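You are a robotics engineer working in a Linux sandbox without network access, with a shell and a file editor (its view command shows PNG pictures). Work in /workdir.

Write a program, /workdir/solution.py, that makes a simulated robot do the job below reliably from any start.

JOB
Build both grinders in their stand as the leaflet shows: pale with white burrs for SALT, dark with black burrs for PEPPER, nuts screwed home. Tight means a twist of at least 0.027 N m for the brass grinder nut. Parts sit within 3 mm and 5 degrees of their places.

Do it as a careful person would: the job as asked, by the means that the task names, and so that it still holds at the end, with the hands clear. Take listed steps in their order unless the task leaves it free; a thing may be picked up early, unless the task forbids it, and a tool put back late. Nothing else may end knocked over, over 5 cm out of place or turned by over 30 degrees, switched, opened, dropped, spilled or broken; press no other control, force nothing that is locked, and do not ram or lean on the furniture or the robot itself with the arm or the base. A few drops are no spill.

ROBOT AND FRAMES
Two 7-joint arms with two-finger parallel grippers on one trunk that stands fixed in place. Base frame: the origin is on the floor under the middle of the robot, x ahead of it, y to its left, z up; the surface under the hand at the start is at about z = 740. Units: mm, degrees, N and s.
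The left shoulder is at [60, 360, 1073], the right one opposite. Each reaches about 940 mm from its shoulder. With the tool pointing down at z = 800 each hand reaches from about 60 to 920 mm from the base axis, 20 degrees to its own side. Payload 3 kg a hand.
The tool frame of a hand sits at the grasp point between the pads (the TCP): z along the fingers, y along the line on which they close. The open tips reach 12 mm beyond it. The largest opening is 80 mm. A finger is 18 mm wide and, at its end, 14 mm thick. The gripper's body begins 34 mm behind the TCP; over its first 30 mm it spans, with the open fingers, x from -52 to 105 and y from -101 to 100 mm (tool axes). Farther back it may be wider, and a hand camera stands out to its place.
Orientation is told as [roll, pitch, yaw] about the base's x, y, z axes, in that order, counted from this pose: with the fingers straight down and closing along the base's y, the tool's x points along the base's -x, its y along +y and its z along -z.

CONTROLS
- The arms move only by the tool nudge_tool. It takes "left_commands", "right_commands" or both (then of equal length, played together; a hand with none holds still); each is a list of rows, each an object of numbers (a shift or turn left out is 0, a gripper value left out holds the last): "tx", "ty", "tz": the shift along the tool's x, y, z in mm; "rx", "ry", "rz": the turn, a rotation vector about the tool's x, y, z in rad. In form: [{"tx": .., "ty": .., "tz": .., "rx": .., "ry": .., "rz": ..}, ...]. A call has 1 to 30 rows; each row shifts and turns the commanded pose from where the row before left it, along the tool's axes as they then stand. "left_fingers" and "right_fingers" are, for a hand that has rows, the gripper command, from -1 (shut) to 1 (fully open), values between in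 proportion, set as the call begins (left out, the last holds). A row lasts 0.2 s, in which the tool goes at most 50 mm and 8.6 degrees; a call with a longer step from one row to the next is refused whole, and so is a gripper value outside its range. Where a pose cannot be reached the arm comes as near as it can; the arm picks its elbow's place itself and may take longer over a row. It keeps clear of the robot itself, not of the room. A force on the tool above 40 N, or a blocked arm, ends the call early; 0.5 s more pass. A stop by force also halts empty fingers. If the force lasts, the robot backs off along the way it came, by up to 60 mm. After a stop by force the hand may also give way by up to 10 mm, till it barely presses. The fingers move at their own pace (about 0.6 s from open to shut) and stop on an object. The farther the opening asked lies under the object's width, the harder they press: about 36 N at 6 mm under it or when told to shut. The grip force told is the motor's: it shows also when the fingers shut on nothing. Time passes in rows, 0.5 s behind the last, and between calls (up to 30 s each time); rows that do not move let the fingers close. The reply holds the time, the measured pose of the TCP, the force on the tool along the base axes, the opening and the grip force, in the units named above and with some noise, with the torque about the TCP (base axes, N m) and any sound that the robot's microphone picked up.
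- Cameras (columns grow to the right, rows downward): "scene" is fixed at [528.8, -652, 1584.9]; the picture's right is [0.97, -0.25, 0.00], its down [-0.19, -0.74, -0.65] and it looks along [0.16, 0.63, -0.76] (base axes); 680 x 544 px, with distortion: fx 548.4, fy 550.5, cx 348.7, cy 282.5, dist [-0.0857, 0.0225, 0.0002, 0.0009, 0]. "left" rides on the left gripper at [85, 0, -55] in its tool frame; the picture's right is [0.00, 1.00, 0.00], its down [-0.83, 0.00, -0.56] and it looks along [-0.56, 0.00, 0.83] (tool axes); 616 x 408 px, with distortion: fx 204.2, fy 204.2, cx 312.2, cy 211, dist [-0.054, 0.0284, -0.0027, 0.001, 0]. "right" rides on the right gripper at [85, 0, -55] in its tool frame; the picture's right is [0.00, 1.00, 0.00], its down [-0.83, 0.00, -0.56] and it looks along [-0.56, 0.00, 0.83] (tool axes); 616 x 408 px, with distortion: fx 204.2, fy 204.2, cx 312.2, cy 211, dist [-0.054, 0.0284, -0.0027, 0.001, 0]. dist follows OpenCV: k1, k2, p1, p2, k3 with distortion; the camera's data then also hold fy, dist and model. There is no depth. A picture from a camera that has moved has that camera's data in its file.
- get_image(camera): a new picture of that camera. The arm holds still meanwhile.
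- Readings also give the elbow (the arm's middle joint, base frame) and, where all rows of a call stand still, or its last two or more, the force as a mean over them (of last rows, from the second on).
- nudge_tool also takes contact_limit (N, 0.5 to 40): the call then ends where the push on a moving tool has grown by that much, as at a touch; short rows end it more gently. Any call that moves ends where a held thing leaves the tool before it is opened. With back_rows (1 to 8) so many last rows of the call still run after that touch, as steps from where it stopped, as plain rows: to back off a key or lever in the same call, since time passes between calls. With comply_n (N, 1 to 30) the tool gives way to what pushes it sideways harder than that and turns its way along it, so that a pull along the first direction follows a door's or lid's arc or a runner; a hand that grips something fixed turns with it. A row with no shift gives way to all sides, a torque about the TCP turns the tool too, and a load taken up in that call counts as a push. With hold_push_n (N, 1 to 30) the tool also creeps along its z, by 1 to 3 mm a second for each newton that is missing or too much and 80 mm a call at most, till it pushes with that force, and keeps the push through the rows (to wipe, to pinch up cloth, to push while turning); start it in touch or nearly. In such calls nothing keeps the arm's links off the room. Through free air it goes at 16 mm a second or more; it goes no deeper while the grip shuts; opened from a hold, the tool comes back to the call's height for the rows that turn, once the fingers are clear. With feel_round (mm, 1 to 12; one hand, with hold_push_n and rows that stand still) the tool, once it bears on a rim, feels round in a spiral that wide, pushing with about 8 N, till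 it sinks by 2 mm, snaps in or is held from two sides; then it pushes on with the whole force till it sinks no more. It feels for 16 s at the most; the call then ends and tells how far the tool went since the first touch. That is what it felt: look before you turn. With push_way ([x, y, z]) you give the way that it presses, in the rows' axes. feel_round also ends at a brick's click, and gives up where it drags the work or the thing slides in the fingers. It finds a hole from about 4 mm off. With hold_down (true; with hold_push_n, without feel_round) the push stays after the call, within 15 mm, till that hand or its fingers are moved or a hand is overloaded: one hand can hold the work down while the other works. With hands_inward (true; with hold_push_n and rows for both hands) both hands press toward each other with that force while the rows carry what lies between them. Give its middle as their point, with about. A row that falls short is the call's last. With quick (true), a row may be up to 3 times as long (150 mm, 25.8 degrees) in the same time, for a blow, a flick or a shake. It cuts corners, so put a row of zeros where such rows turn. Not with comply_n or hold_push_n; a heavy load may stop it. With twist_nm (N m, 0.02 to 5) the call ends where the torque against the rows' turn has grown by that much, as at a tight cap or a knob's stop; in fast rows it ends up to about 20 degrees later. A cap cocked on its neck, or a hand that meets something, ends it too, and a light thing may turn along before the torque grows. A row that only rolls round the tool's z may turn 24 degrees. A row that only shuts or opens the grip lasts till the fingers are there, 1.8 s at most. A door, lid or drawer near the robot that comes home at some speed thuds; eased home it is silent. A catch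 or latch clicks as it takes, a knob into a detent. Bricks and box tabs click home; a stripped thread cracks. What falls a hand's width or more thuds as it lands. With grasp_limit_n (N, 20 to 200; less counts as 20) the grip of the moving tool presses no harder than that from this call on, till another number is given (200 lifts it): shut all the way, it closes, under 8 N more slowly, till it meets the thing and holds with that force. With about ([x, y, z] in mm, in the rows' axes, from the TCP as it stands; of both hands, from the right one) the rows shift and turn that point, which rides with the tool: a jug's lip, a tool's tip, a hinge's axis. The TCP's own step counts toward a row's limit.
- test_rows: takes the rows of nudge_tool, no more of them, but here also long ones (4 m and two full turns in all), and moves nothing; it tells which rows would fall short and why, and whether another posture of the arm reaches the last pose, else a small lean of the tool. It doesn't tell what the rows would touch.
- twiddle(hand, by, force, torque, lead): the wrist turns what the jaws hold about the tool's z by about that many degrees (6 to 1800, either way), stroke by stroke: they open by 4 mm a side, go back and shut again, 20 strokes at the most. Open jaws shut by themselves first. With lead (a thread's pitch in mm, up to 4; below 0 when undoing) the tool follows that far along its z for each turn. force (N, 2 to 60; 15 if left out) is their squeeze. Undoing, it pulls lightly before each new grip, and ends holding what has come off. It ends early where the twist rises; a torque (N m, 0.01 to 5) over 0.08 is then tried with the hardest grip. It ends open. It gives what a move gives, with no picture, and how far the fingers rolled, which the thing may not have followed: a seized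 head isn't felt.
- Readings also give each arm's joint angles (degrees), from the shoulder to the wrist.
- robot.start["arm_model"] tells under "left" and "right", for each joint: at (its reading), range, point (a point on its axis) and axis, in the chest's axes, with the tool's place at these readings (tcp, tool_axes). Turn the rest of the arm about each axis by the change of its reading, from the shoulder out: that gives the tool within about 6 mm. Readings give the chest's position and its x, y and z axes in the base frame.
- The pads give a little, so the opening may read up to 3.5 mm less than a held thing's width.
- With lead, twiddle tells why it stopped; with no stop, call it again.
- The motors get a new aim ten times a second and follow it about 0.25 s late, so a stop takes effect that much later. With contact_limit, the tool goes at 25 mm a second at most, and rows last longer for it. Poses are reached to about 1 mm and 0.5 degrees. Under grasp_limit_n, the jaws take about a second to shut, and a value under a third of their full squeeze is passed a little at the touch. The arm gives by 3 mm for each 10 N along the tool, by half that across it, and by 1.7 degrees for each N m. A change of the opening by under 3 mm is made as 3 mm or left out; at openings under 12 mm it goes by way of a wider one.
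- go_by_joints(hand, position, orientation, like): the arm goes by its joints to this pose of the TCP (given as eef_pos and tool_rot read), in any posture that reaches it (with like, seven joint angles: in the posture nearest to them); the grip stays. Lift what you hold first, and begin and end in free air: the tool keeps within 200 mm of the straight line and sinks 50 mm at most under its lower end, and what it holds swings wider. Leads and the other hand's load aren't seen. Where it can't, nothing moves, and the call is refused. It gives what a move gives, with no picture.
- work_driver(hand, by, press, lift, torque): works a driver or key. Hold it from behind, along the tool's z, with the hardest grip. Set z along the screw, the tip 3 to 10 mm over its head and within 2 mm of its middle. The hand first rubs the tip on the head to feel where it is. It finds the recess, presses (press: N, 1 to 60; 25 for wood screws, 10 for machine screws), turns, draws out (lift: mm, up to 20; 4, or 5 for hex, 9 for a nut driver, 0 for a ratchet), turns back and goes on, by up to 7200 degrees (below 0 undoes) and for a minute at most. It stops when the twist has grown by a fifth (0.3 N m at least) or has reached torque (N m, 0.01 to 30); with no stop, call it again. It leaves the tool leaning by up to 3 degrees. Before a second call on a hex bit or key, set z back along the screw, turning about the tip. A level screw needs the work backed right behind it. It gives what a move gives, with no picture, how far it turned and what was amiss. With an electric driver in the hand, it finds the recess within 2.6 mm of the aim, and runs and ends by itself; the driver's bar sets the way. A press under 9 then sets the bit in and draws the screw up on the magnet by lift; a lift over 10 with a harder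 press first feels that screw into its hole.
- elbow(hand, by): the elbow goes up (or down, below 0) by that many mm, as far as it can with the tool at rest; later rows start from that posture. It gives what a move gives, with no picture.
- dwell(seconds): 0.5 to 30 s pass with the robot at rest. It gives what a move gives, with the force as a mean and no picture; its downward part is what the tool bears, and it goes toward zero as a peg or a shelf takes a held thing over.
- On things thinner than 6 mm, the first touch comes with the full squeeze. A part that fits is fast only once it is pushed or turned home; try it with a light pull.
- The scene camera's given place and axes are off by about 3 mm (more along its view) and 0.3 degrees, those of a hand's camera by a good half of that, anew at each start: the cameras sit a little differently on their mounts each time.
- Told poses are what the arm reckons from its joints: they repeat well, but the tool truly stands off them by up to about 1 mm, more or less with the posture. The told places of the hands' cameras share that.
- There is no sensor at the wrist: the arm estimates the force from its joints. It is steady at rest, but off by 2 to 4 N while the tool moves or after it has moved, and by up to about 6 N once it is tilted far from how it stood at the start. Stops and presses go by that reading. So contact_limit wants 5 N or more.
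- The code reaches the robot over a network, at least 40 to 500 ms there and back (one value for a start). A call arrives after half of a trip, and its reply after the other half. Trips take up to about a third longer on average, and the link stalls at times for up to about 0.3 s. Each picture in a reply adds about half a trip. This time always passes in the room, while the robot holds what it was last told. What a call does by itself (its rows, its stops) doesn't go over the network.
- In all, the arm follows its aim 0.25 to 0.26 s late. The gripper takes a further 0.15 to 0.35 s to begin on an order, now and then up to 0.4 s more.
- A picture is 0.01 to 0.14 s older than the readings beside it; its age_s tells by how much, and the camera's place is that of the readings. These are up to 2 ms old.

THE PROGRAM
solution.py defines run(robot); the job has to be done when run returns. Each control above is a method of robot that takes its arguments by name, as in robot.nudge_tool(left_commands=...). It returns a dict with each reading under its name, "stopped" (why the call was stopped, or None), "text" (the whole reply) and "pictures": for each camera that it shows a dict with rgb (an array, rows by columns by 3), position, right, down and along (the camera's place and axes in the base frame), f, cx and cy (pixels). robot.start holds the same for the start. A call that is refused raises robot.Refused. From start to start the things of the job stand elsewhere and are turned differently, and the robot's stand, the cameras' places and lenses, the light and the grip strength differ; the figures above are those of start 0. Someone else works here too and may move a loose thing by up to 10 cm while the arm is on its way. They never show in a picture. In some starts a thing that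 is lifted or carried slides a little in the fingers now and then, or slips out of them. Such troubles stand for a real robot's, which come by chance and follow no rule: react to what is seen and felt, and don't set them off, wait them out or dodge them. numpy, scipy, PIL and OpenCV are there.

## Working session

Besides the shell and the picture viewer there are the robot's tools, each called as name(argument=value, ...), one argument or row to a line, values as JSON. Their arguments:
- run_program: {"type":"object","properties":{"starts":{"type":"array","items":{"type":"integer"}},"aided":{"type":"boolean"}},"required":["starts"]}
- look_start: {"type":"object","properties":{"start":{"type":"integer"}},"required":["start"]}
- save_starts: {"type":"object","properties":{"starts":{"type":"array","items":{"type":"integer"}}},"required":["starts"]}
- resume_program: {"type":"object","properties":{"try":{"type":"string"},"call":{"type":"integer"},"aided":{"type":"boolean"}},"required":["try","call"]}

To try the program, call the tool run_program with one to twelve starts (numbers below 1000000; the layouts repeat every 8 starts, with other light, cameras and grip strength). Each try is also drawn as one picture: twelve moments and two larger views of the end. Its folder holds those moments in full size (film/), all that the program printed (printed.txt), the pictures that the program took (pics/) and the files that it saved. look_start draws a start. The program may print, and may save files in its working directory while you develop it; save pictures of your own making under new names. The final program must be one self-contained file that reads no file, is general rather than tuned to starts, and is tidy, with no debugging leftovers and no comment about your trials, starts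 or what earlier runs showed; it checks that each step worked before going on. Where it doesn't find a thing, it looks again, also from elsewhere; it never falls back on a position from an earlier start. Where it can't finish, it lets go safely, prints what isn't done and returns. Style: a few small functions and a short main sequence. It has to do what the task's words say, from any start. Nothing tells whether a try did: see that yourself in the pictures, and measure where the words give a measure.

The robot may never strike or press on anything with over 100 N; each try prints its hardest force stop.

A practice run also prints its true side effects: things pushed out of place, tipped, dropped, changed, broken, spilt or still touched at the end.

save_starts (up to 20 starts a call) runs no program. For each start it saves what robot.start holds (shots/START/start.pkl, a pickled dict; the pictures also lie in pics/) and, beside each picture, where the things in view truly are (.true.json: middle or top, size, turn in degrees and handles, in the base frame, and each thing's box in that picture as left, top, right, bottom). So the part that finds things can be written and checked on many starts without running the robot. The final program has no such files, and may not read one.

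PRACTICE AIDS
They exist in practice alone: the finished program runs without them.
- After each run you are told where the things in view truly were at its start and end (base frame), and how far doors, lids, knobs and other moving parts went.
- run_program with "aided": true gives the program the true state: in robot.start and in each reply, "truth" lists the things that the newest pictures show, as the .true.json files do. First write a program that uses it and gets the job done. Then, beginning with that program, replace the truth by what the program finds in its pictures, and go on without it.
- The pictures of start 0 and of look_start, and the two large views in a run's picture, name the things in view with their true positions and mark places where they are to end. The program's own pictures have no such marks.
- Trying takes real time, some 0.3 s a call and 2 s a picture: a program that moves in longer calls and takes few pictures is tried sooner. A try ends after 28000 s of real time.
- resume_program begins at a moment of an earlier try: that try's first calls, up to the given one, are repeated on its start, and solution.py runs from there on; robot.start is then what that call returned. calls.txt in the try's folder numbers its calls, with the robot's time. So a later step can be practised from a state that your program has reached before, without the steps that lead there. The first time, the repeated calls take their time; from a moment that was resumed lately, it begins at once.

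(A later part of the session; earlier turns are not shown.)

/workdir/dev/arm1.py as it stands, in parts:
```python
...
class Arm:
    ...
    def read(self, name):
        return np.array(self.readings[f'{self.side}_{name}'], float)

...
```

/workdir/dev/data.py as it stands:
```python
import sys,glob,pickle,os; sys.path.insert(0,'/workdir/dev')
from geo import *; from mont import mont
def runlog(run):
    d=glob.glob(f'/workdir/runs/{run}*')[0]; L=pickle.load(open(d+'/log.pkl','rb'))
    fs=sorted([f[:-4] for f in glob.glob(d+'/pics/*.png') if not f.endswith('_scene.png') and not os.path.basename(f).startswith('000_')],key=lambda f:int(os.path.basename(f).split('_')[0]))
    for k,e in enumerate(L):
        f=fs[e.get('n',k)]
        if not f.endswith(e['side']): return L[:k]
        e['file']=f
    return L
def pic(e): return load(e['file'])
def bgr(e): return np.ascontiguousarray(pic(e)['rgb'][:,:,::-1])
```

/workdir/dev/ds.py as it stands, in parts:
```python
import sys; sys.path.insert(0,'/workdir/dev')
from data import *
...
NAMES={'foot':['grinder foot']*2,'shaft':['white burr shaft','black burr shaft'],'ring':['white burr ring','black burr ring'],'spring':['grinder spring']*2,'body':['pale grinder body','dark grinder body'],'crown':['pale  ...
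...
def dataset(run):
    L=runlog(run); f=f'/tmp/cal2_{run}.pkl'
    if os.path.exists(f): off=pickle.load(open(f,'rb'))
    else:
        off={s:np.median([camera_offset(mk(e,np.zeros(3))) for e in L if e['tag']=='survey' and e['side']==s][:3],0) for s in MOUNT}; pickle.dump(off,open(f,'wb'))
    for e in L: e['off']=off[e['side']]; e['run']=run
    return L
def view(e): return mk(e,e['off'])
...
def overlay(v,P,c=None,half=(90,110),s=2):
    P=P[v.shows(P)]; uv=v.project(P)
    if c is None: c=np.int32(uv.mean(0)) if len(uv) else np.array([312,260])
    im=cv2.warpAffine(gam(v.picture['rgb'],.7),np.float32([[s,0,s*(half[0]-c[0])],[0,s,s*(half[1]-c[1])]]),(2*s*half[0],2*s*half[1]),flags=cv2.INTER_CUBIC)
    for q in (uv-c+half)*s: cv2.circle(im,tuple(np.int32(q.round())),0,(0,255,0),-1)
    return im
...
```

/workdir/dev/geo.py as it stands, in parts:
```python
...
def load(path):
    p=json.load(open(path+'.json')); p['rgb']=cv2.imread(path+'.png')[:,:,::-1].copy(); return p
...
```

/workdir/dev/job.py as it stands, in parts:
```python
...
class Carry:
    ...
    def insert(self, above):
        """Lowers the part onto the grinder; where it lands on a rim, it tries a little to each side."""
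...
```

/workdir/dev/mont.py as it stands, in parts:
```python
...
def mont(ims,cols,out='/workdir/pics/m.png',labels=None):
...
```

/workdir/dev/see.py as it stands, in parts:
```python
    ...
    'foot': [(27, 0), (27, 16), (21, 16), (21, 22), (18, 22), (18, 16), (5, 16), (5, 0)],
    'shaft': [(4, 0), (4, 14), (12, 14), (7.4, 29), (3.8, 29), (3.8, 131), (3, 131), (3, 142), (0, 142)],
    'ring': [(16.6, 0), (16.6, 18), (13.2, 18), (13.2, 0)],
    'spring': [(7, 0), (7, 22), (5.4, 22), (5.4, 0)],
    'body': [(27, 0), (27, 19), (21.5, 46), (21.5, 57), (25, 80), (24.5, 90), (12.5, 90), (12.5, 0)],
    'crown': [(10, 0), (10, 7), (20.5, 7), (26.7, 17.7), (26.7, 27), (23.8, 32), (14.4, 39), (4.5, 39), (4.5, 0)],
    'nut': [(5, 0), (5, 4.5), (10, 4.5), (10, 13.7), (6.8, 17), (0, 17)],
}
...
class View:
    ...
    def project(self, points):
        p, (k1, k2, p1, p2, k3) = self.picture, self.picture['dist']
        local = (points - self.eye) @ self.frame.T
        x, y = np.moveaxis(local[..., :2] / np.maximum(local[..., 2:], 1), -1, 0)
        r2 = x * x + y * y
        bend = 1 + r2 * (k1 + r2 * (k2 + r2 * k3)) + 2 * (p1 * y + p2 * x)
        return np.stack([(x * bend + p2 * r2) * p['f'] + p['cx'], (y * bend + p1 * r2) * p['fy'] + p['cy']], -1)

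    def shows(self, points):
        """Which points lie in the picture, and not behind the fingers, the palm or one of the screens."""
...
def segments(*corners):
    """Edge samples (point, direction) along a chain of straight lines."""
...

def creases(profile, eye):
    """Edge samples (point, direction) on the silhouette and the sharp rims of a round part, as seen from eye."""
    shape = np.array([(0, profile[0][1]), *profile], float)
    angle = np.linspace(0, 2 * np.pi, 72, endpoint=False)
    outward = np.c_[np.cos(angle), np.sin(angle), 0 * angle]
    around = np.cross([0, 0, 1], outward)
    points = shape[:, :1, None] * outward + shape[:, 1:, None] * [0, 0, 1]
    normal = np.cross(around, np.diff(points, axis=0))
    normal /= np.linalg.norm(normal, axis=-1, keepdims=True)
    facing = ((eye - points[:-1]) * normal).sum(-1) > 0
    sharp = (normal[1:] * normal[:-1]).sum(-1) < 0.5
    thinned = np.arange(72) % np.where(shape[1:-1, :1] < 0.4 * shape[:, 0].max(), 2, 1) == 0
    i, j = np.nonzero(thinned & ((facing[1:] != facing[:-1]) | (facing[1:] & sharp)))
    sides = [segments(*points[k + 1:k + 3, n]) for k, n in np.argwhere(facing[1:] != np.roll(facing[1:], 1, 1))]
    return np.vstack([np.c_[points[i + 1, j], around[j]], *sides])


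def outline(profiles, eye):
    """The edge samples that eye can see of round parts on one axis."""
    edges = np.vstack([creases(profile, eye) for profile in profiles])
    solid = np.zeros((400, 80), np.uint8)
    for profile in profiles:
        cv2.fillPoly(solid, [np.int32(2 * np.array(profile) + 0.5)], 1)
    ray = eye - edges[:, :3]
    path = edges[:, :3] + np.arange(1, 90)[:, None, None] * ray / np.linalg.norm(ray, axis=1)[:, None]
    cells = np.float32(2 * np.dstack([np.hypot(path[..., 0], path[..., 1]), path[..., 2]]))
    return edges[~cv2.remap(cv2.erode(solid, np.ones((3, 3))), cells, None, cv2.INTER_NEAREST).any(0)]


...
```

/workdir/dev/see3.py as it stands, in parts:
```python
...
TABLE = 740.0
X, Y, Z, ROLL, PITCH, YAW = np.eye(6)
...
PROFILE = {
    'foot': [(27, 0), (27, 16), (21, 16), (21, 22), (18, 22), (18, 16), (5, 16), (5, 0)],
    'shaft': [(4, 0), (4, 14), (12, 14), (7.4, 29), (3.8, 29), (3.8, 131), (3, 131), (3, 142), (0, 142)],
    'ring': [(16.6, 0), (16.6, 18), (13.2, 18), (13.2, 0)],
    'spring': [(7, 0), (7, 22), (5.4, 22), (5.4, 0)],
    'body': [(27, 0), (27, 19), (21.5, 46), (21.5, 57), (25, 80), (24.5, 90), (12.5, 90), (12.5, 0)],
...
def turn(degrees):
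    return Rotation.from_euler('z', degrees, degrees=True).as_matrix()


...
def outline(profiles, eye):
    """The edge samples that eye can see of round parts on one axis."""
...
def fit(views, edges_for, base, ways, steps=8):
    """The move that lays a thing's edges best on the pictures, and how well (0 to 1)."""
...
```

View /workdir/pics/m.png

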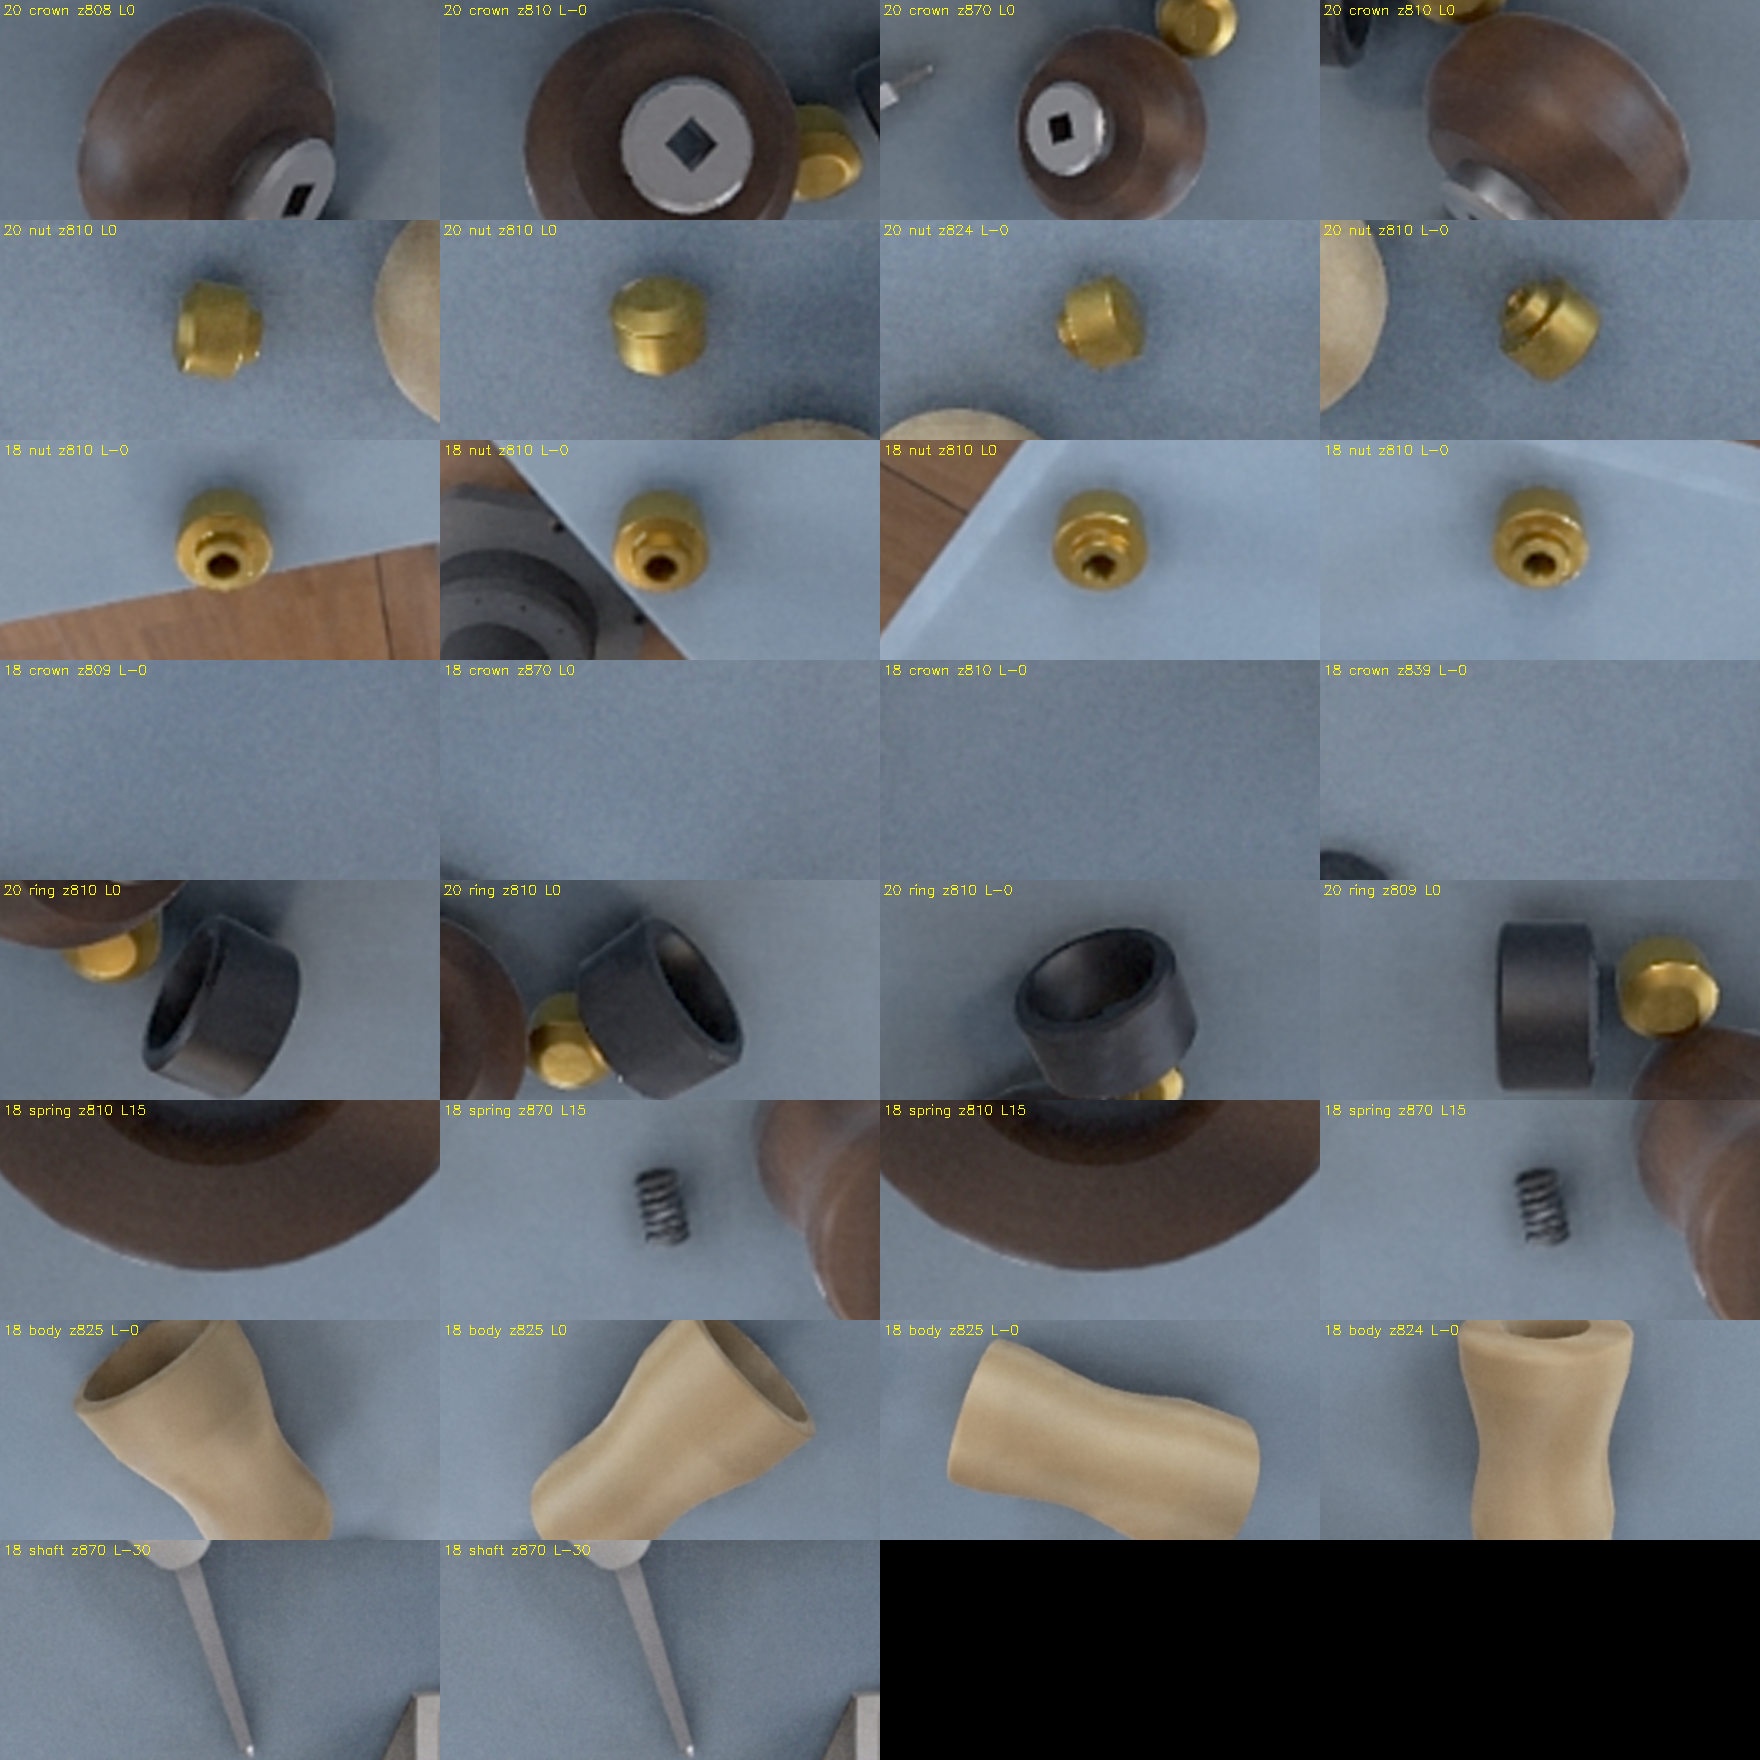

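```bash
cd /workdir; cat > dev/fall.py <<'E'
import sys; sys.path.insert(0,'/workdir/dev')
from ds import *
RESTS = {'foot': (0, 90, 180), 'shaft': (94,), 'ring': (0, 90), 'spring': (0, 90), 'body': (0, 92, 180), 'crown': (0, 39, 90, 138, 180), 'nut': (0, 46, 89, 180)}
def size(kind): return np.max(PROFILE[kind], axis=0)
def slanted(heading, tilt):
    return Rotation.from_euler('ZY', [heading, tilt], degrees=True).as_matrix()
def middle_of(kind, lie):
    return lie[:3] + slanted(*lie[3:])[:, 2] * size(kind)[1] / 2
def resting(kind, spot, heading, tilt):
    lie = np.array([0, 0, TABLE + (PROFILE[kind] @ -slanted(0, abs(tilt))[2, ::2]).max(), heading, tilt])
    lie[:2] = (spot[:2] - middle_of(kind, lie)[:2])
    return lie
def locate2(views, kind, lie, ways, steps=8):
    axes, middle, spin = slanted(*lie[3:]), middle_of(kind, lie), np.kron(np.eye(2), turn(lie[3]))
    half = np.array([0, 0, size(kind)[1] / 2, 0, 0, 0])
    def edges_for(eye):
        return (outline([PROFILE[kind]], eye @ axes + half[:3]) - half) @ np.kron(np.eye(2), axes.T)
    move, quality = fit(views, edges_for, middle, ways @ spin.T, steps)
    lie = lie + np.r_[0, 0, 0, (move @ spin)[:3:-1]]
    lie[:3] += middle + move[:3] - middle_of(kind, lie)
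    return lie, quality
def edges_of(kind, lie, v):
    axes=slanted(*lie[3:]); return outline([PROFILE[kind]], (v.eye-lie[:3])@axes)[:,:3]@axes.T+lie[:3]
def examine(views, kind, spot, verbose=False):
    guesses=[resting(kind, spot, heading, tilt) for tilt in RESTS[kind] for heading in range(0, 360 if tilt % 180 else 1, 15)]
    found=sorted([locate2(views, kind, lie, [6*X, 6*Y], 4) for lie in guesses], key=lambda f:-f[1])
    best={}
    for lie,q in found:
        key=(lie[4], abs((lie[3]-found[0][0][3]+180)%360-180)>90 and lie[4]%180>0)
        if key not in best: best[key]=(lie,q)
    out=[]
    for lie,q in list(best.values())[:4]:
        for _ in range(2):
            lie,q2=locate2(views,kind,lie,[2*X,2*Y,2*Z,6*PITCH,8*YAW],1)
        out.append((lie,q2,q))
    return sorted(out,key=lambda f:-f[1])
E
cat > /tmp/b.py <<'E'
import sys,time; sys.path.insert(0,'/workdir/dev')
from fall import *
np.set_printoptions(precision=0)
R={}
for s in eval(sys.argv[1]):
    L=dataset(f'026_start{s}')
    for kind in ('ring','spring','body','crown','nut'):
      for i in (0,1):
        es=[e for e in L if e['tag']=='close' and e['kind']==kind and e['i']==i]
        if len(es)<2: continue
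        spot=es[0]['spot']; c=[t for t in es[0]['truth'] if t['name']==NAMES[kind][i] and np.linalg.norm(t['centre'][:2]-spot[:2])<8]
        if not c: continue
        t=c[0]; t0=time.time(); V=[view(e) for e in es]; out=examine(V,kind,spot+[2,-2,0]); R[s,kind,i]=out[0][0]
        print(s,kind,i,len(es),'true',t['tilt'],'err',middle_of(kind,out[0][0])-t['centre'],' '.join(f'{l[3:]}{q:.2f}/{q0:.2f}' for l,q,q0 in out),'%.0fs'%(time.time()-t0),flush=True)
pickle.dump(R,open(f'/tmp/R{sys.argv[2]}.pkl','wb'))
E
(OMP_NUM_THREADS=1 python /tmp/b.py 18,20 0 > /tmp/o0 2>&1 & OMP_NUM_THREADS=1 python /tmp/b.py 22,23 1 > /tmp/o1 2>&1; wait); cat /tmp/o0 /tmp/o1
```

```text
18 ring 0 4 true 0 err [-0.  0. -1.] [-4. -2.]0.65/0.63 [334.  84.]0.38/0.35 [203.  75.]0.38/0.35 1s
18 ring 1 4 true 0 err [-0.  0. -0.] [-17.  -1.]0.41/0.40 [243.  94.]0.28/0.26 [97. 97.]0.25/0.25 1s
18 spring 0 2 true 90 err [ 1.  0. 11.] [-9.  3.]0.31/0.27 [51. 90.]0.31/0.36 [233.  94.]0.30/0.31 1s
18 spring 1 4 true 90 err [-0. -1. -0.] [-0. 89.]0.52/0.51 [179.  90.]0.51/0.50 [ -5. -11.]0.36/0.31 1s
18 body 0 4 true 92 err [-0.  1.  0.] [185.  92.]0.55/0.30 [ 7. 86.]0.31/0.27 [ 10. 179.]0.18/0.16 [-4.  3.]0.15/0.13 2s
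18 nut 0 4 true 180 err [-0. -0. -1.] [14. -1.]0.53/0.48 [128.  57.]0.48/0.41 [-15. 173.]0.47/0.45 [343.  54.]0.46/0.41 2s
18 nut 1 4 true 180 err [ 0. -1. -0.] [10.  1.]0.34/0.33 [309.  50.]0.32/0.31 [ 11. 179.]0.31/0.30 [111.  52.]0.30/0.30 2s
20 ring 0 4 true 0 err [0. 1. 0.] [-5. -1.]0.68/0.67 [311.  71.]0.44/0.37 [261.  95.]0.38/0.37 1s
20 ring 1 4 true 90 err [-1.  1.  0.] [85. 90.]0.49/0.41 [265.  90.]0.47/0.41 [-16.  13.]0.29/0.25 1s
20 spring 0 4 true 90 err [ 0.  1. -1.] [227.  92.]0.56/0.55 [48. 88.]0.55/0.53 [ 4. -0.]0.34/0.33 1s
20 spring 1 4 true 90 err [-0. -0. -0.] [158.  90.]0.51/0.44 [338.  90.]0.49/0.44 [ -2. -25.]0.44/0.33 1s
20 body 0 2 true 92 err [0. 1. 1.] [172.  93.]0.59/0.30 [-7. 84.]0.37/0.31 [ -2. 195.]0.20/0.18 [-13.  -1.]0.19/0.18 1s
20 crown 0 4 true 0 err [-0.  1.  1.] [-0.  0.]0.63/0.62 [138.  26.]0.37/0.30 [336. 161.]0.35/0.31 [253. 140.]0.32/0.30 2s
20 crown 1 4 true 138 err [-1.  0. -0.] [121. 136.]0.47/0.43 [295.  45.]0.42/0.34 [-1. 10.]0.33/0.30 [275. 114.]0.31/0.28 2s
20 nut 0 4 true 87 err [-1.  1.  1.] [55. 88.]0.49/0.47 [  8. -19.]0.44/0.42 [97. 43.]0.43/0.43 [336.  44.]0.43/0.42 2s
20 nut 1 4 true 0 err [0. 1. 0.] [ 5. -5.]0.42/0.41 [342.  87.]0.41/0.41 [322.  50.]0.39/0.39 [168.  47.]0.38/0.37 2s
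22 ring 1 4 true 0 err [-0. -0.  0.] [0. 2.]0.48/0.48 [36. 71.]0.32/0.27 [105.  84.]0.27/0.25 1s
22 spring 0 4 true 90 err [1. 0. 0.] [122.  91.]0.54/0.53 [302.  88.]0.53/0.53 [ 9. 13.]0.39/0.31 1s
22 spring 1 4 true 90 err [ 0. -0. -0.] [36. 91.]0.53/0.48 [215.  90.]0.52/0.49 [ 4. 11.]0.33/0.28 1s
22 body 1 4 true 0 err [1. 0. 1.] [14. -0.]0.43/0.40 [  5. 182.]0.25/0.25 [ 34. 112.]0.17/0.13 [186. 103.]0.15/0.13 2s
22 crown 0 4 true 137 err [1. 1. 1.] [134. 135.]0.48/0.46 [310.  44.]0.41/0.38 [-17.  29.]0.37/0.28 [271.  79.]0.27/0.27 2s
22 crown 1 4 true 180 err [-0. -0. -0.] [ -2. 177.]0.48/0.47 [-20.  -8.]0.44/0.31 [341. 155.]0.32/0.29 [175.  29.]0.31/0.29 2s
22 nut 0 4 true 88 err [-0.  1.  1.] [340.  87.]0.52/0.49 [  5. -25.]0.47/0.43 [319.  40.]0.46/0.45 [214.  44.]0.45/0.44 2s
22 nut 1 4 true 0 err [-0.  1.  1.] [-1. -5.]0.51/0.50 [239.  54.]0.48/0.46 [302.  50.]0.47/0.46 [ 6. 88.]0.45/0.44 2s
23 ring 0 4 true 0 err [-0.  1.  0.] [-1. -1.]0.67/0.67 [274. 111.]0.47/0.35 [-2. 88.]0.41/0.37 1s
23 ring 1 4 true 0 err [ 0. -1.  0.] [0. 1.]0.47/0.46 [322.  99.]0.31/0.29 [101.  85.]0.31/0.27 1s
23 spring 0 4 true 90 err [ 1.  1. -1.] [261.  91.]0.52/0.45 [83. 88.]0.50/0.45 [-17.   5.]0.33/0.27 1s
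23 spring 1 4 true 90 err [ 0. -1. -1.] [225.  89.]0.43/0.42 [ 91. 109.]0.38/0.40 [  0. -11.]0.33/0.30 1s
23 crown 0 4 true 180 err [0. 1. 0.] [  2. 179.]0.56/0.54 [-7. -7.]0.52/0.42 [144.  20.]0.44/0.34 [82. 30.]0.43/0.34 2s
23 crown 1 4 true 0 err [-0. -0.  1.] [-1.  0.]0.56/0.56 [149.  42.]0.31/0.30 [ 29. 139.]0.31/0.28 [92. 40.]0.29/0.31 2s
23 nut 0 4 true 180 err [-0.  1. -1.] [13. -0.]0.52/0.49 [ 14. 185.]0.49/0.47 [118.  55.]0.47/0.42 [332.  44.]0.45/0.42 2s
23 nut 1 4 true 0 err [ 0. -0.  1.] [25.  2.]0.53/0.53 [240.  52.]0.50/0.49 [276.  88.]0.49/0.48 [14. 48.]0.48/0.48 2s
```

```bash
cd /workdir; cat > /tmp/c.py <<'E'
import sys,time; sys.path.insert(0,'/workdir/dev')
from fall import *
PROFILE['nut']=eval(sys.argv[1]); PROFILE['body']=eval(sys.argv[2]); PROFILE['crown']=eval(sys.argv[3])
ims=[]
for s,kind,i,h,t in [(18,'nut',0,0,180),(20,'nut',0,55,88),(23,'nut',1,0,0),(18,'body',0,185,92),(22,'crown',0,134,137),(23,'crown',0,0,180)]:
    L=dataset(f'026_start{s}'); es=[e for e in L if e['tag']=='close' and e['kind']==kind and e['i']==i]; V=[view(e) for e in es]
    lie,q=locate2(V,kind,resting(kind,es[0]['spot'],h,t),[4*X,4*Y],4)
    for _ in range(2): lie,q=locate2(V,kind,lie,[1*X,1*Y,1*Z]+[3*PITCH,3*YAW]*(t%180>0),1)
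    print(kind,lie,q)
    for v in V:
        half={'nut':(28,18),'body':(112,72),'crown':(74,48)}[kind]
        ims.append(overlay(v,edges_of(kind,lie,v),np.int32(v.project(middle_of(kind,lie))),half,448//2//half[0]))
mont(ims,4)
E
python /tmp/c.py "[(5, 0), (5, 4.5), (10, 4.5), (10, 13.7), (6.8, 17), (0, 17), (0,9),(2.7,9),(2.7,0)]" "[(27, 0), (27, 19), (21.5, 46), (21.5, 57), (25, 80), (24.5, 90), (12.5, 90), (12.5, 30), (23,20),(23,0)]" "[(10, 0), (10, 7), (20.5, 7), (26.7, 17.7), (26.7, 27), (23.8, 32), (14.4, 39), (4.5, 39), (4.5, 0)]" 2>&1 | tail; python - <<'E'
import re
s=open('/workdir/dev/see.py').read(); i=s.index('def creases'); print(s[i:i+330])
E
```

```text
nut [578.88 416.84 755.75   0.   180.  ] 0.47059923
nut [753.4  339.88 750.28  53.7   87.72] 0.4709723
nut [ 594.13 -340.47  740.68    0.      0.  ] 0.44464847
body [853.51 311.   767.32 185.4   91.73] 0.55221003
crown [659.09 193.3  778.12 134.18 135.37] 0.4813004
crown [835.4  251.09 779.79   0.   180.  ] 0.5579764
def creases(profile, eye):
    """Edge samples (point, direction) on the silhouette and the sharp rims of a round part, as seen from eye."""
    shape = np.array([(0, profile[0][1]), *profile], float)
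    angle = np.linspace(0, 2 * np.pi, 72, endpoint=False)
    outward = np.c_[np.cos(angle), np.sin(angle), 0 * angle]
    around
```

View /workdir/pics/m.png

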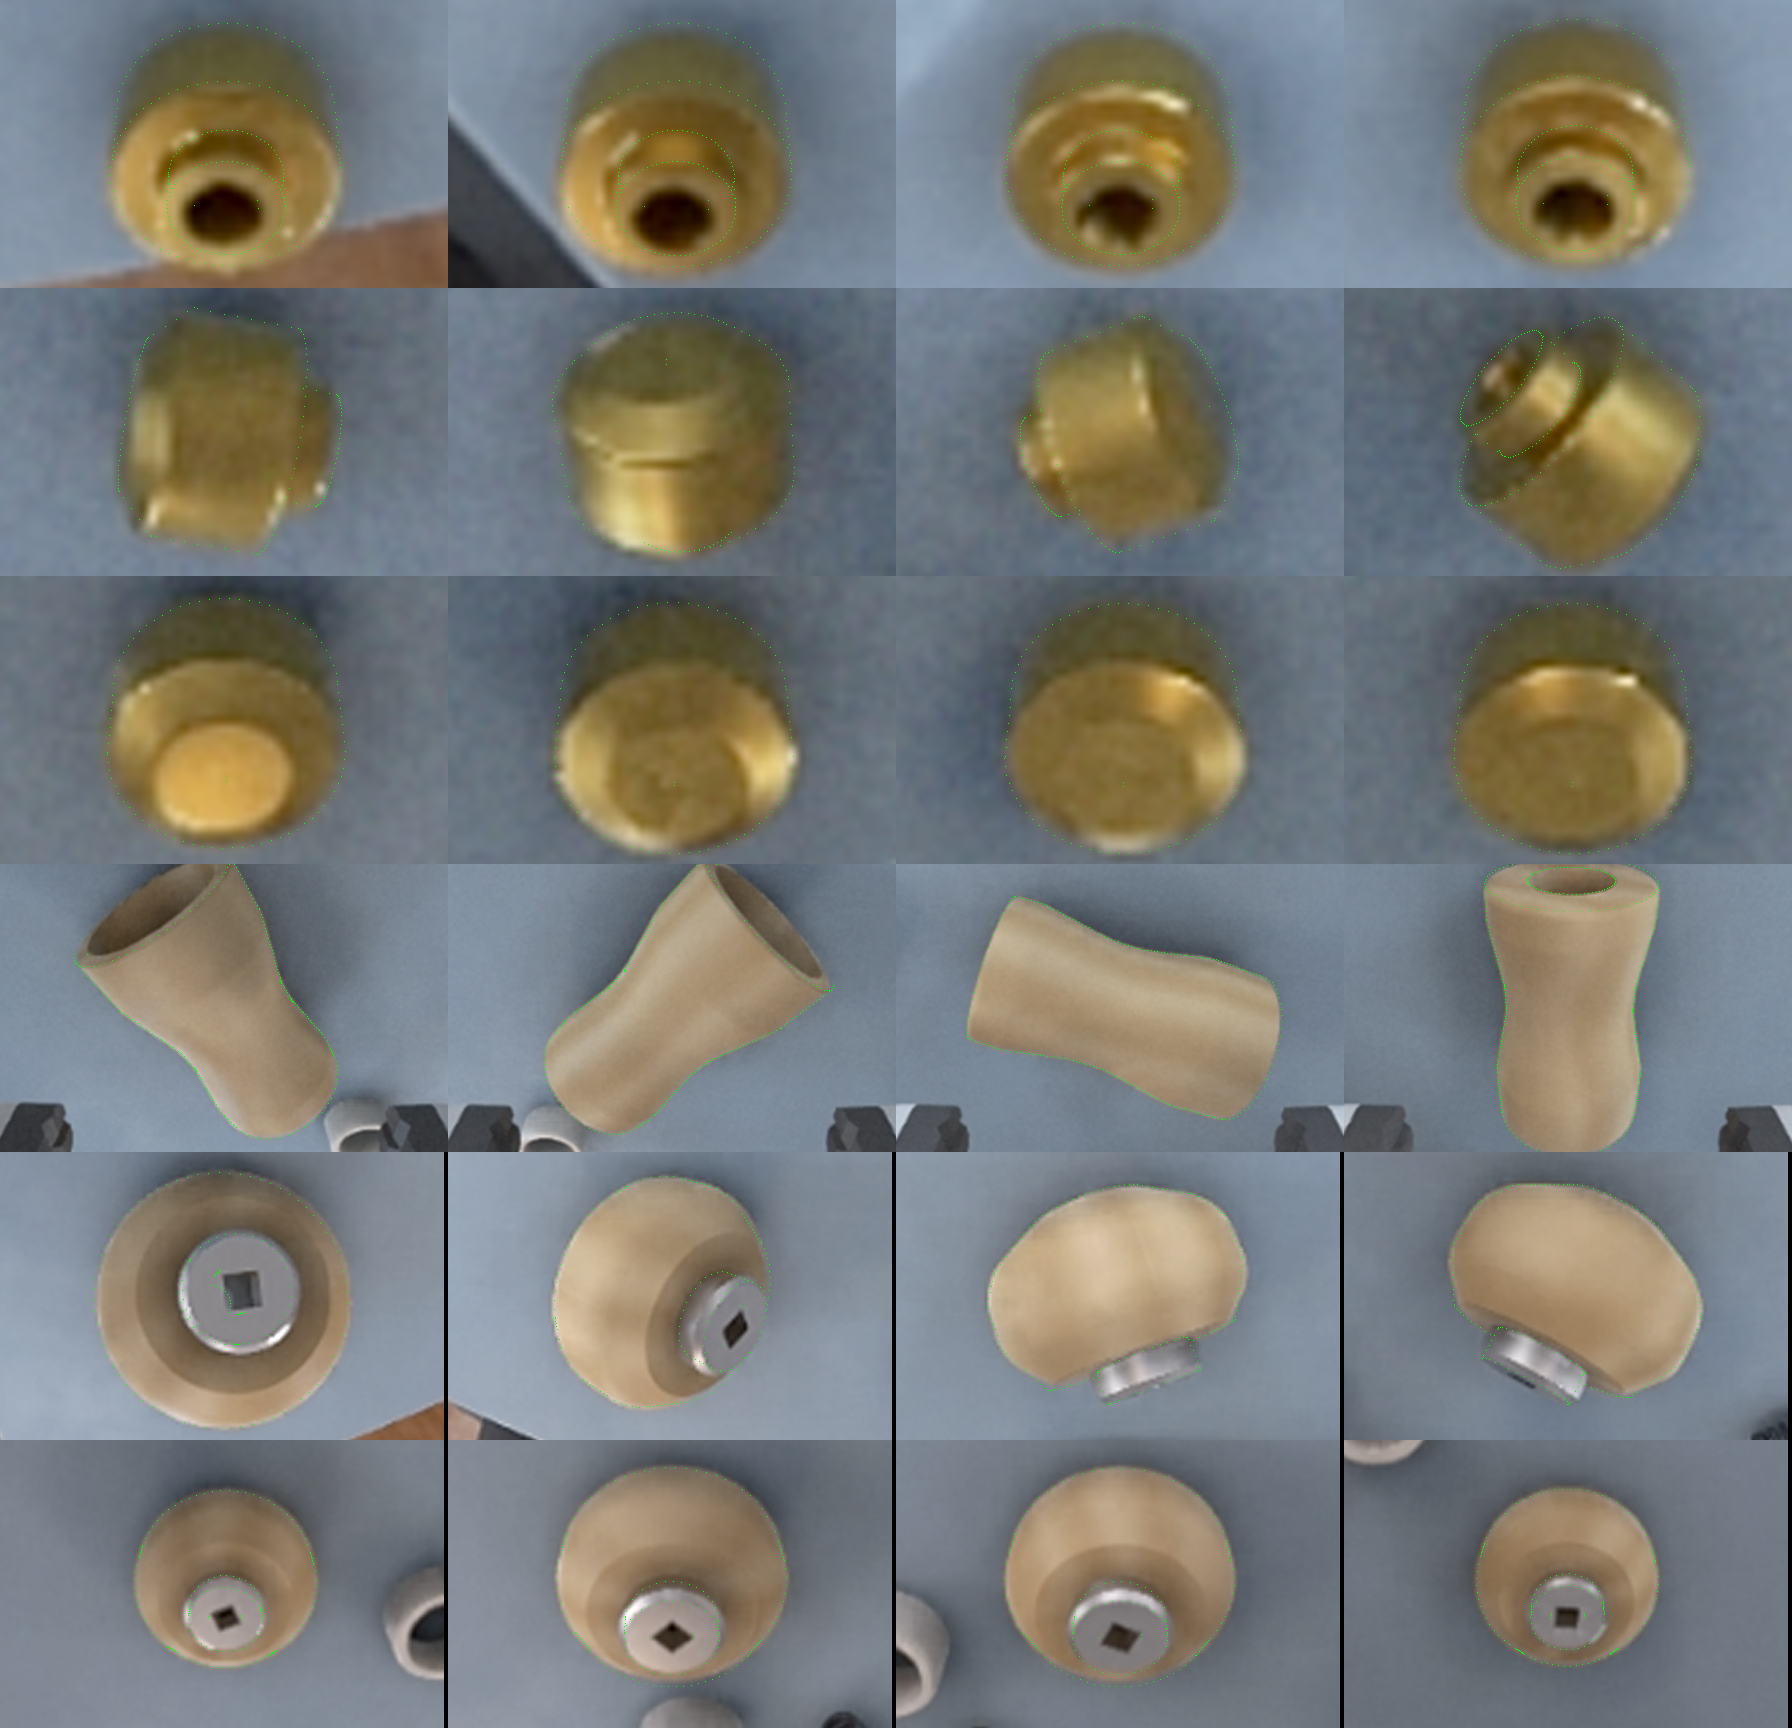

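```bash
cd /workdir; python - <<'E'
s=open('dev/see.py').read()
old=s[s.index("    shape = np.array([(0, profile[0][1]), *profile], float)"):s.index("def outline")]
new='''    shape = np.array([profile[-1], *profile, profile[0]], float)
    angle = np.linspace(0, 2 * np.pi, 72, endpoint=False)
    outward = np.c_[np.cos(angle), np.sin(angle), 0 * angle]
    around = np.cross([0, 0, 1], outward)
    points = shape[:, :1, None] * outward + shape[:, 1:, None] * [0, 0, 1]
    normal = np.cross(around, np.diff(points, axis=0))
    normal /= np.linalg.norm(normal, axis=-1, keepdims=True)
    facing = ((eye - points[:-1]) * normal).sum(-1) > 0
    sharp = (normal[1:] * normal[:-1]).sum(-1) < 0.5
    thinned = np.arange(72) % np.where(shape[1:-1, :1] < 0.4 * shape[:, 0].max(), 2, 1) == 0
    i, j = np.nonzero(thinned & ((facing[1:] != facing[:-1]) | (facing[1:] & sharp)))
    sides = [segments(*points[k + 1:k + 3, n]) for k, n in np.argwhere(facing[1:] != np.roll(facing[1:], 1, 1))]
    edges = np.vstack([np.c_[points[i + 1, j], around[j]], *sides])
    return edges[edges[:, :2].any(1)]


'''
s=s.replace(old,new)
s=s.replace("(3, 131), (3, 142), (0, 142)],","(3, 131), (3, 142), (0, 142), (0, 0)],")
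s=s.replace("(24.5, 90), (12.5, 90), (12.5, 0)],","(24.5, 90), (12.5, 90), (12.5, 30), (23, 20), (23, 0)],")
s=s.replace("'crown': [(10, 0), (10, 7), (20.5, 7), (26.7, 17.7), (26.7, 27), (23.8, 32), (14.4, 39), (4.5, 39), (4.5, 0)],","'crown': [(11, 0), (11, 7), (20.5, 7), (26.7, 17.7), (26.7, 27), (23.8, 32), (14.4, 39), (4.5, 39), (3.7, 0)],")
s=s.replace("'nut': [(5, 0), (5, 4.5), (10, 4.5), (10, 13.7), (6.8, 17), (0, 17)],","'nut': [(5.5, 0), (5.5, 4), (10, 4), (10, 13), (6, 16), (0, 16), (0, 9), (3, 9), (3, 0)],")
open('dev/see.py','w').write(s)
E
cat > /tmp/b.py <<'E'
import sys,time; sys.path.insert(0,'/workdir/dev')
from fall import *
np.set_printoptions(precision=0)
R={}
def count(V,kind,lie): return sum(v.shows(edges_of(kind,lie,v)).sum() for v in V)
for s in eval(sys.argv[1]):
    L=dataset(f'026_start{s}')
    for kind in ('ring','spring','body','crown','nut'):
      for i in (0,1):
        es=[e for e in L if e['tag']=='close' and e['kind']==kind and e['i']==i]
        if len(es)<2: continue
        spot=es[0]['spot']; c=[t for t in es[0]['truth'] if t['name']==NAMES[kind][i] and np.linalg.norm(t['centre'][:2]-spot[:2])<8]
        if not c: continue
        t=c[0]; V=[view(e) for e in es]
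        guesses=[resting(kind, spot+[2,-2,0], heading, tilt) for tilt in RESTS[kind] for heading in range(0, 360 if tilt % 180 else 1, 15)]
        found=[locate2(V, kind, lie, [6*X, 6*Y]+[7*YAW]*int(lie[4]%180>0), 3) for lie in guesses]
        R[s,kind,i]=t['tilt'],[(*lie[3:],q,count(V,kind,lie)) for lie,q in found]
pickle.dump(R,open(f'/tmp/R{sys.argv[2]}.pkl','wb'))
E
(OMP_NUM_THREADS=1 python /tmp/b.py 18,20 0 > /tmp/o0 2>&1 & OMP_NUM_THREADS=1 python /tmp/b.py 22,23 1 > /tmp/o1 2>&1; wait); cat /tmp/o0 /tmp/o1
cat > /tmp/d.py <<'E'
import pickle,numpy as np
R={**pickle.load(open('/tmp/R0.pkl','rb')),**pickle.load(open('/tmp/R1.pkl','rb'))}
for k,(t,F) in sorted(R.items(),key=lambda x:x[0][1]):
    F=np.array(F); ok=abs(F[:,1]-t)<10
    if ok.sum()>1 and k[1] not in('ring','spring'): h=F[ok][F[ok,2].argmax(),0]; ok&=abs((F[:,0]-h+180)%360-180)<40
    out=[]
    for name,sc in [('q',F[:,2])]+[(b,(F[:,2]-b)*F[:,3]) for b in (.2,.25,.3)]+[('sq',(F[:,2]-.2)*F[:,3]**.5)]:
        out.append('%s %.2f'%(name,sc[~ok].max()/sc[ok].max()))
    print(k,t,'q %.2f'%F[ok,2].max(),out)
E
python /tmp/d.py
```

```text
(18, 'body', 0) 92 q 0.53 ['q 0.52', '0.2 0.25', '0.25 0.10', '0.3 -0.10', 'sq 0.24']
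(20, 'body', 0) 92 q 0.57 ['q 0.58', '0.2 0.39', '0.25 0.28', '0.3 0.13', 'sq 0.38']
(22, 'body', 1) 0 q 0.40 ['q 0.63', '0.2 0.26', '0.25 0.01', '0.3 -0.50', 'sq 0.26']
(20, 'crown', 0) 0 q 0.62 ['q 0.49', '0.2 0.30', '0.25 0.17', '0.3 0.01', 'sq 0.27']
(20, 'crown', 1) 138 q 0.47 ['q 0.77', '0.2 0.61', '0.25 0.52', '0.3 0.37', 'sq 0.61']
(22, 'crown', 0) 137 q 0.46 ['q 0.83', '0.2 0.53', '0.25 0.47', '0.3 0.38', 'sq 0.61']
(22, 'crown', 1) 180 q 0.54 ['q 0.59', '0.2 0.31', '0.25 0.21', '0.3 0.06', 'sq 0.33']
(23, 'crown', 0) 180 q 0.56 ['q 0.75', '0.2 0.35', '0.25 0.28', '0.3 0.23', 'sq 0.44']
(23, 'crown', 1) 0 q 0.56 ['q 0.54', '0.2 0.36', '0.25 0.21', '0.3 -0.00', 'sq 0.32']
(18, 'nut', 0) 180 q 0.50 ['q 1.04', '0.2 0.46', '0.25 0.40', '0.3 0.34', 'sq 0.59']
(18, 'nut', 1) 180 q 0.33 ['q 1.02', '0.2 0.52', '0.25 0.43', '0.3 0.46', 'sq 0.64']
(20, 'nut', 0) 87 q 0.48 ['q 0.92', '0.2 1.07', '0.25 0.95', '0.3 0.89', 'sq 0.91']
(20, 'nut', 1) 0 q 0.40 ['q 0.99', '0.2 2.32', '0.25 2.05', '0.3 2.02', 'sq 1.42']
(22, 'nut', 0) 88 q 0.50 ['q 0.90', '0.2 0.81', '0.25 0.72', '0.3 0.64', 'sq 0.76']
(22, 'nut', 1) 0 q 0.49 ['q 0.93', '0.2 1.70', '0.25 1.58', '0.3 1.41', 'sq 1.13']
(23, 'nut', 0) 180 q 0.50 ['q 1.02', '0.2 0.52', '0.25 0.47', '0.3 0.39', 'sq 0.59']
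(23, 'nut', 1) 0 q 0.51 ['q 0.96', '0.2 2.23', '0.25 2.04', '0.3 1.77', 'sq 1.24']
(18, 'ring', 0) 0 q 0.62 ['q 0.57', '0.2 0.33', '0.25 0.25', '0.3 0.15', 'sq 0.35']
(18, 'ring', 1) 0 q 0.39 ['q 0.63', '0.2 0.22', '0.25 -0.02', '0.3 -0.47', 'sq 0.23']
(20, 'ring', 0) 0 q 0.65 ['q 0.57', '0.2 0.31', '0.25 0.25', '0.3 0.16', 'sq 0.34']
(20, 'ring', 1) 90 q 0.47 ['q 0.52', '0.2 0.23', '0.25 -0.03', '0.3 -0.44', 'sq 0.20']
(22, 'ring', 1) 0 q 0.46 ['q 0.56', '0.2 0.19', '0.25 0.03', '0.3 -0.22', 'sq 0.20']
(23, 'ring', 0) 0 q 0.65 ['q 0.56', '0.2 0.32', '0.25 0.25', '0.3 0.16', 'sq 0.34']
(23, 'ring', 1) 0 q 0.45 ['q 0.64', '0.2 0.29', '0.25 0.15', '0.3 -0.07', 'sq 0.32']
(18, 'spring', 0) 90 q 0.37 ['q 0.72', '0.2 0.53', '0.25 0.20', '0.3 -0.59', 'sq 0.46']
(18, 'spring', 1) 90 q 0.51 ['q 0.60', '0.2 0.39', '0.25 0.24', '0.3 0.02', 'sq 0.36']
(20, 'spring', 0) 90 q 0.55 ['q 0.60', '0.2 0.39', '0.25 0.28', '0.3 0.14', 'sq 0.38']
(20, 'spring', 1) 90 q 0.51 ['q 0.64', '0.2 0.41', '0.25 0.30', '0.3 0.12', 'sq 0.41']
(22, 'spring', 0) 90 q 0.53 ['q 0.60', '0.2 0.37', '0.25 0.25', '0.3 0.09', 'sq 0.37']
(22, 'spring', 1) 90 q 0.52 ['q 0.53', '0.2 0.24', '0.25 0.10', '0.3 -0.11', 'sq 0.24']
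(23, 'spring', 0) 90 q 0.50 ['q 0.54', '0.2 0.26', '0.25 0.09', '0.3 -0.17', 'sq 0.25']
(23, 'spring', 1) 90 q 0.42 ['q 0.72', '0.2 0.50', '0.25 0.32', '0.3 -0.03', 'sq 0.48']
```

```bash
cd /workdir; for th in 0.65 0.81; do sed -i "s/sharp = (normal\[1:\] \* normal\[:-1\]).sum(-1) < [0-9.]*/sharp = (normal[1:] * normal[:-1]).sum(-1) < $th/" dev/see.py; (OMP_NUM_THREADS=1 python /tmp/b.py 18,20 0 > /tmp/o0 2>&1 & OMP_NUM_THREADS=1 python /tmp/b.py 22,23 1 > /tmp/o1 2>&1; wait); echo $th; python /tmp/d.py | grep -E "nut|crown"; done
```

```text
0.65
(20, 'crown', 0) 0 q 0.62 ['q 0.49', '0.2 0.36', '0.25 0.17', '0.3 0.01', 'sq 0.27']
(20, 'crown', 1) 138 q 0.42 ['q 0.81', '0.2 0.59', '0.25 0.47', '0.3 0.25', 'sq 0.59']
(22, 'crown', 0) 137 q 0.42 ['q 0.90', '0.2 0.51', '0.25 0.48', '0.3 0.41', 'sq 0.64']
(22, 'crown', 1) 180 q 0.48 ['q 0.63', '0.2 0.29', '0.25 0.16', '0.3 0.02', 'sq 0.31']
(23, 'crown', 0) 180 q 0.49 ['q 0.84', '0.2 0.36', '0.25 0.29', '0.3 0.26', 'sq 0.48']
(23, 'crown', 1) 0 q 0.56 ['q 0.54', '0.2 0.37', '0.25 0.21', '0.3 -0.00', 'sq 0.32']
(18, 'nut', 0) 180 q 0.50 ['q 1.01', '0.2 0.50', '0.25 0.44', '0.3 0.45', 'sq 0.67']
(18, 'nut', 1) 180 q 0.33 ['q 1.00', '0.2 0.57', '0.25 0.46', '0.3 0.41', 'sq 0.66']
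(20, 'nut', 0) 87 q 0.46 ['q 0.92', '0.2 0.97', '0.25 0.91', '0.3 0.84', 'sq 0.90']
(20, 'nut', 1) 0 q 0.38 ['q 1.03', '0.2 1.91', '0.25 1.87', '0.3 1.97', 'sq 1.39']
(22, 'nut', 0) 88 q 0.49 ['q 0.88', '0.2 0.73', '0.25 0.66', '0.3 0.56', 'sq 0.71']
(22, 'nut', 1) 0 q 0.48 ['q 0.89', '0.2 1.35', '0.25 1.25', '0.3 1.10', 'sq 1.00']
(23, 'nut', 0) 180 q 0.50 ['q 1.00', '0.2 0.55', '0.25 0.49', '0.3 0.44', 'sq 0.66']
(23, 'nut', 1) 0 q 0.52 ['q 0.91', '0.2 1.58', '0.25 1.44', '0.3 1.25', 'sq 1.04']
0.81
(20, 'crown', 0) 0 q 0.52 ['q 0.54', '0.2 0.32', '0.25 0.11', '0.3 -0.12', 'sq 0.27']
(20, 'crown', 1) 138 q 0.42 ['q 0.81', '0.2 0.59', '0.25 0.47', '0.3 0.25', 'sq 0.59']
(22, 'crown', 0) 137 q 0.42 ['q 0.88', '0.2 0.61', '0.25 0.56', '0.3 0.45', 'sq 0.68']
(22, 'crown', 1) 180 q 0.48 ['q 0.60', '0.2 0.29', '0.25 0.16', '0.3 -0.03', 'sq 0.31']
(23, 'crown', 0) 180 q 0.49 ['q 0.78', '0.2 0.41', '0.25 0.36', '0.3 0.28', 'sq 0.51']
(23, 'crown', 1) 0 q 0.49 ['q 0.59', '0.2 0.34', '0.25 0.18', '0.3 -0.07', 'sq 0.32']
(18, 'nut', 0) 180 q 0.50 ['q 0.94', '0.2 0.62', '0.25 0.61', '0.3 0.59', 'sq 0.75']
(18, 'nut', 1) 180 q 0.33 ['q 0.95', '0.2 0.60', '0.25 0.54', '0.3 0.27', 'sq 0.72']
(20, 'nut', 0) 87 q 0.45 ['q 0.91', '0.2 0.89', '0.25 0.85', '0.3 0.77', 'sq 0.86']
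(20, 'nut', 1) 0 q 0.41 ['q 0.91', '0.2 0.99', '0.25 0.85', '0.3 0.68', 'sq 0.84']
(22, 'nut', 0) 88 q 0.48 ['q 0.89', '0.2 0.71', '0.25 0.66', '0.3 0.58', 'sq 0.73']
(22, 'nut', 1) 0 q 0.45 ['q 0.90', '0.2 0.97', '0.25 0.89', '0.3 0.76', 'sq 0.86']
(23, 'nut', 0) 180 q 0.50 ['q 0.94', '0.2 0.62', '0.25 0.61', '0.3 0.58', 'sq 0.75']
(23, 'nut', 1) 0 q 0.51 ['q 0.87', '0.2 1.03', '0.25 0.94', '0.3 0.82', 'sq 0.85']
```

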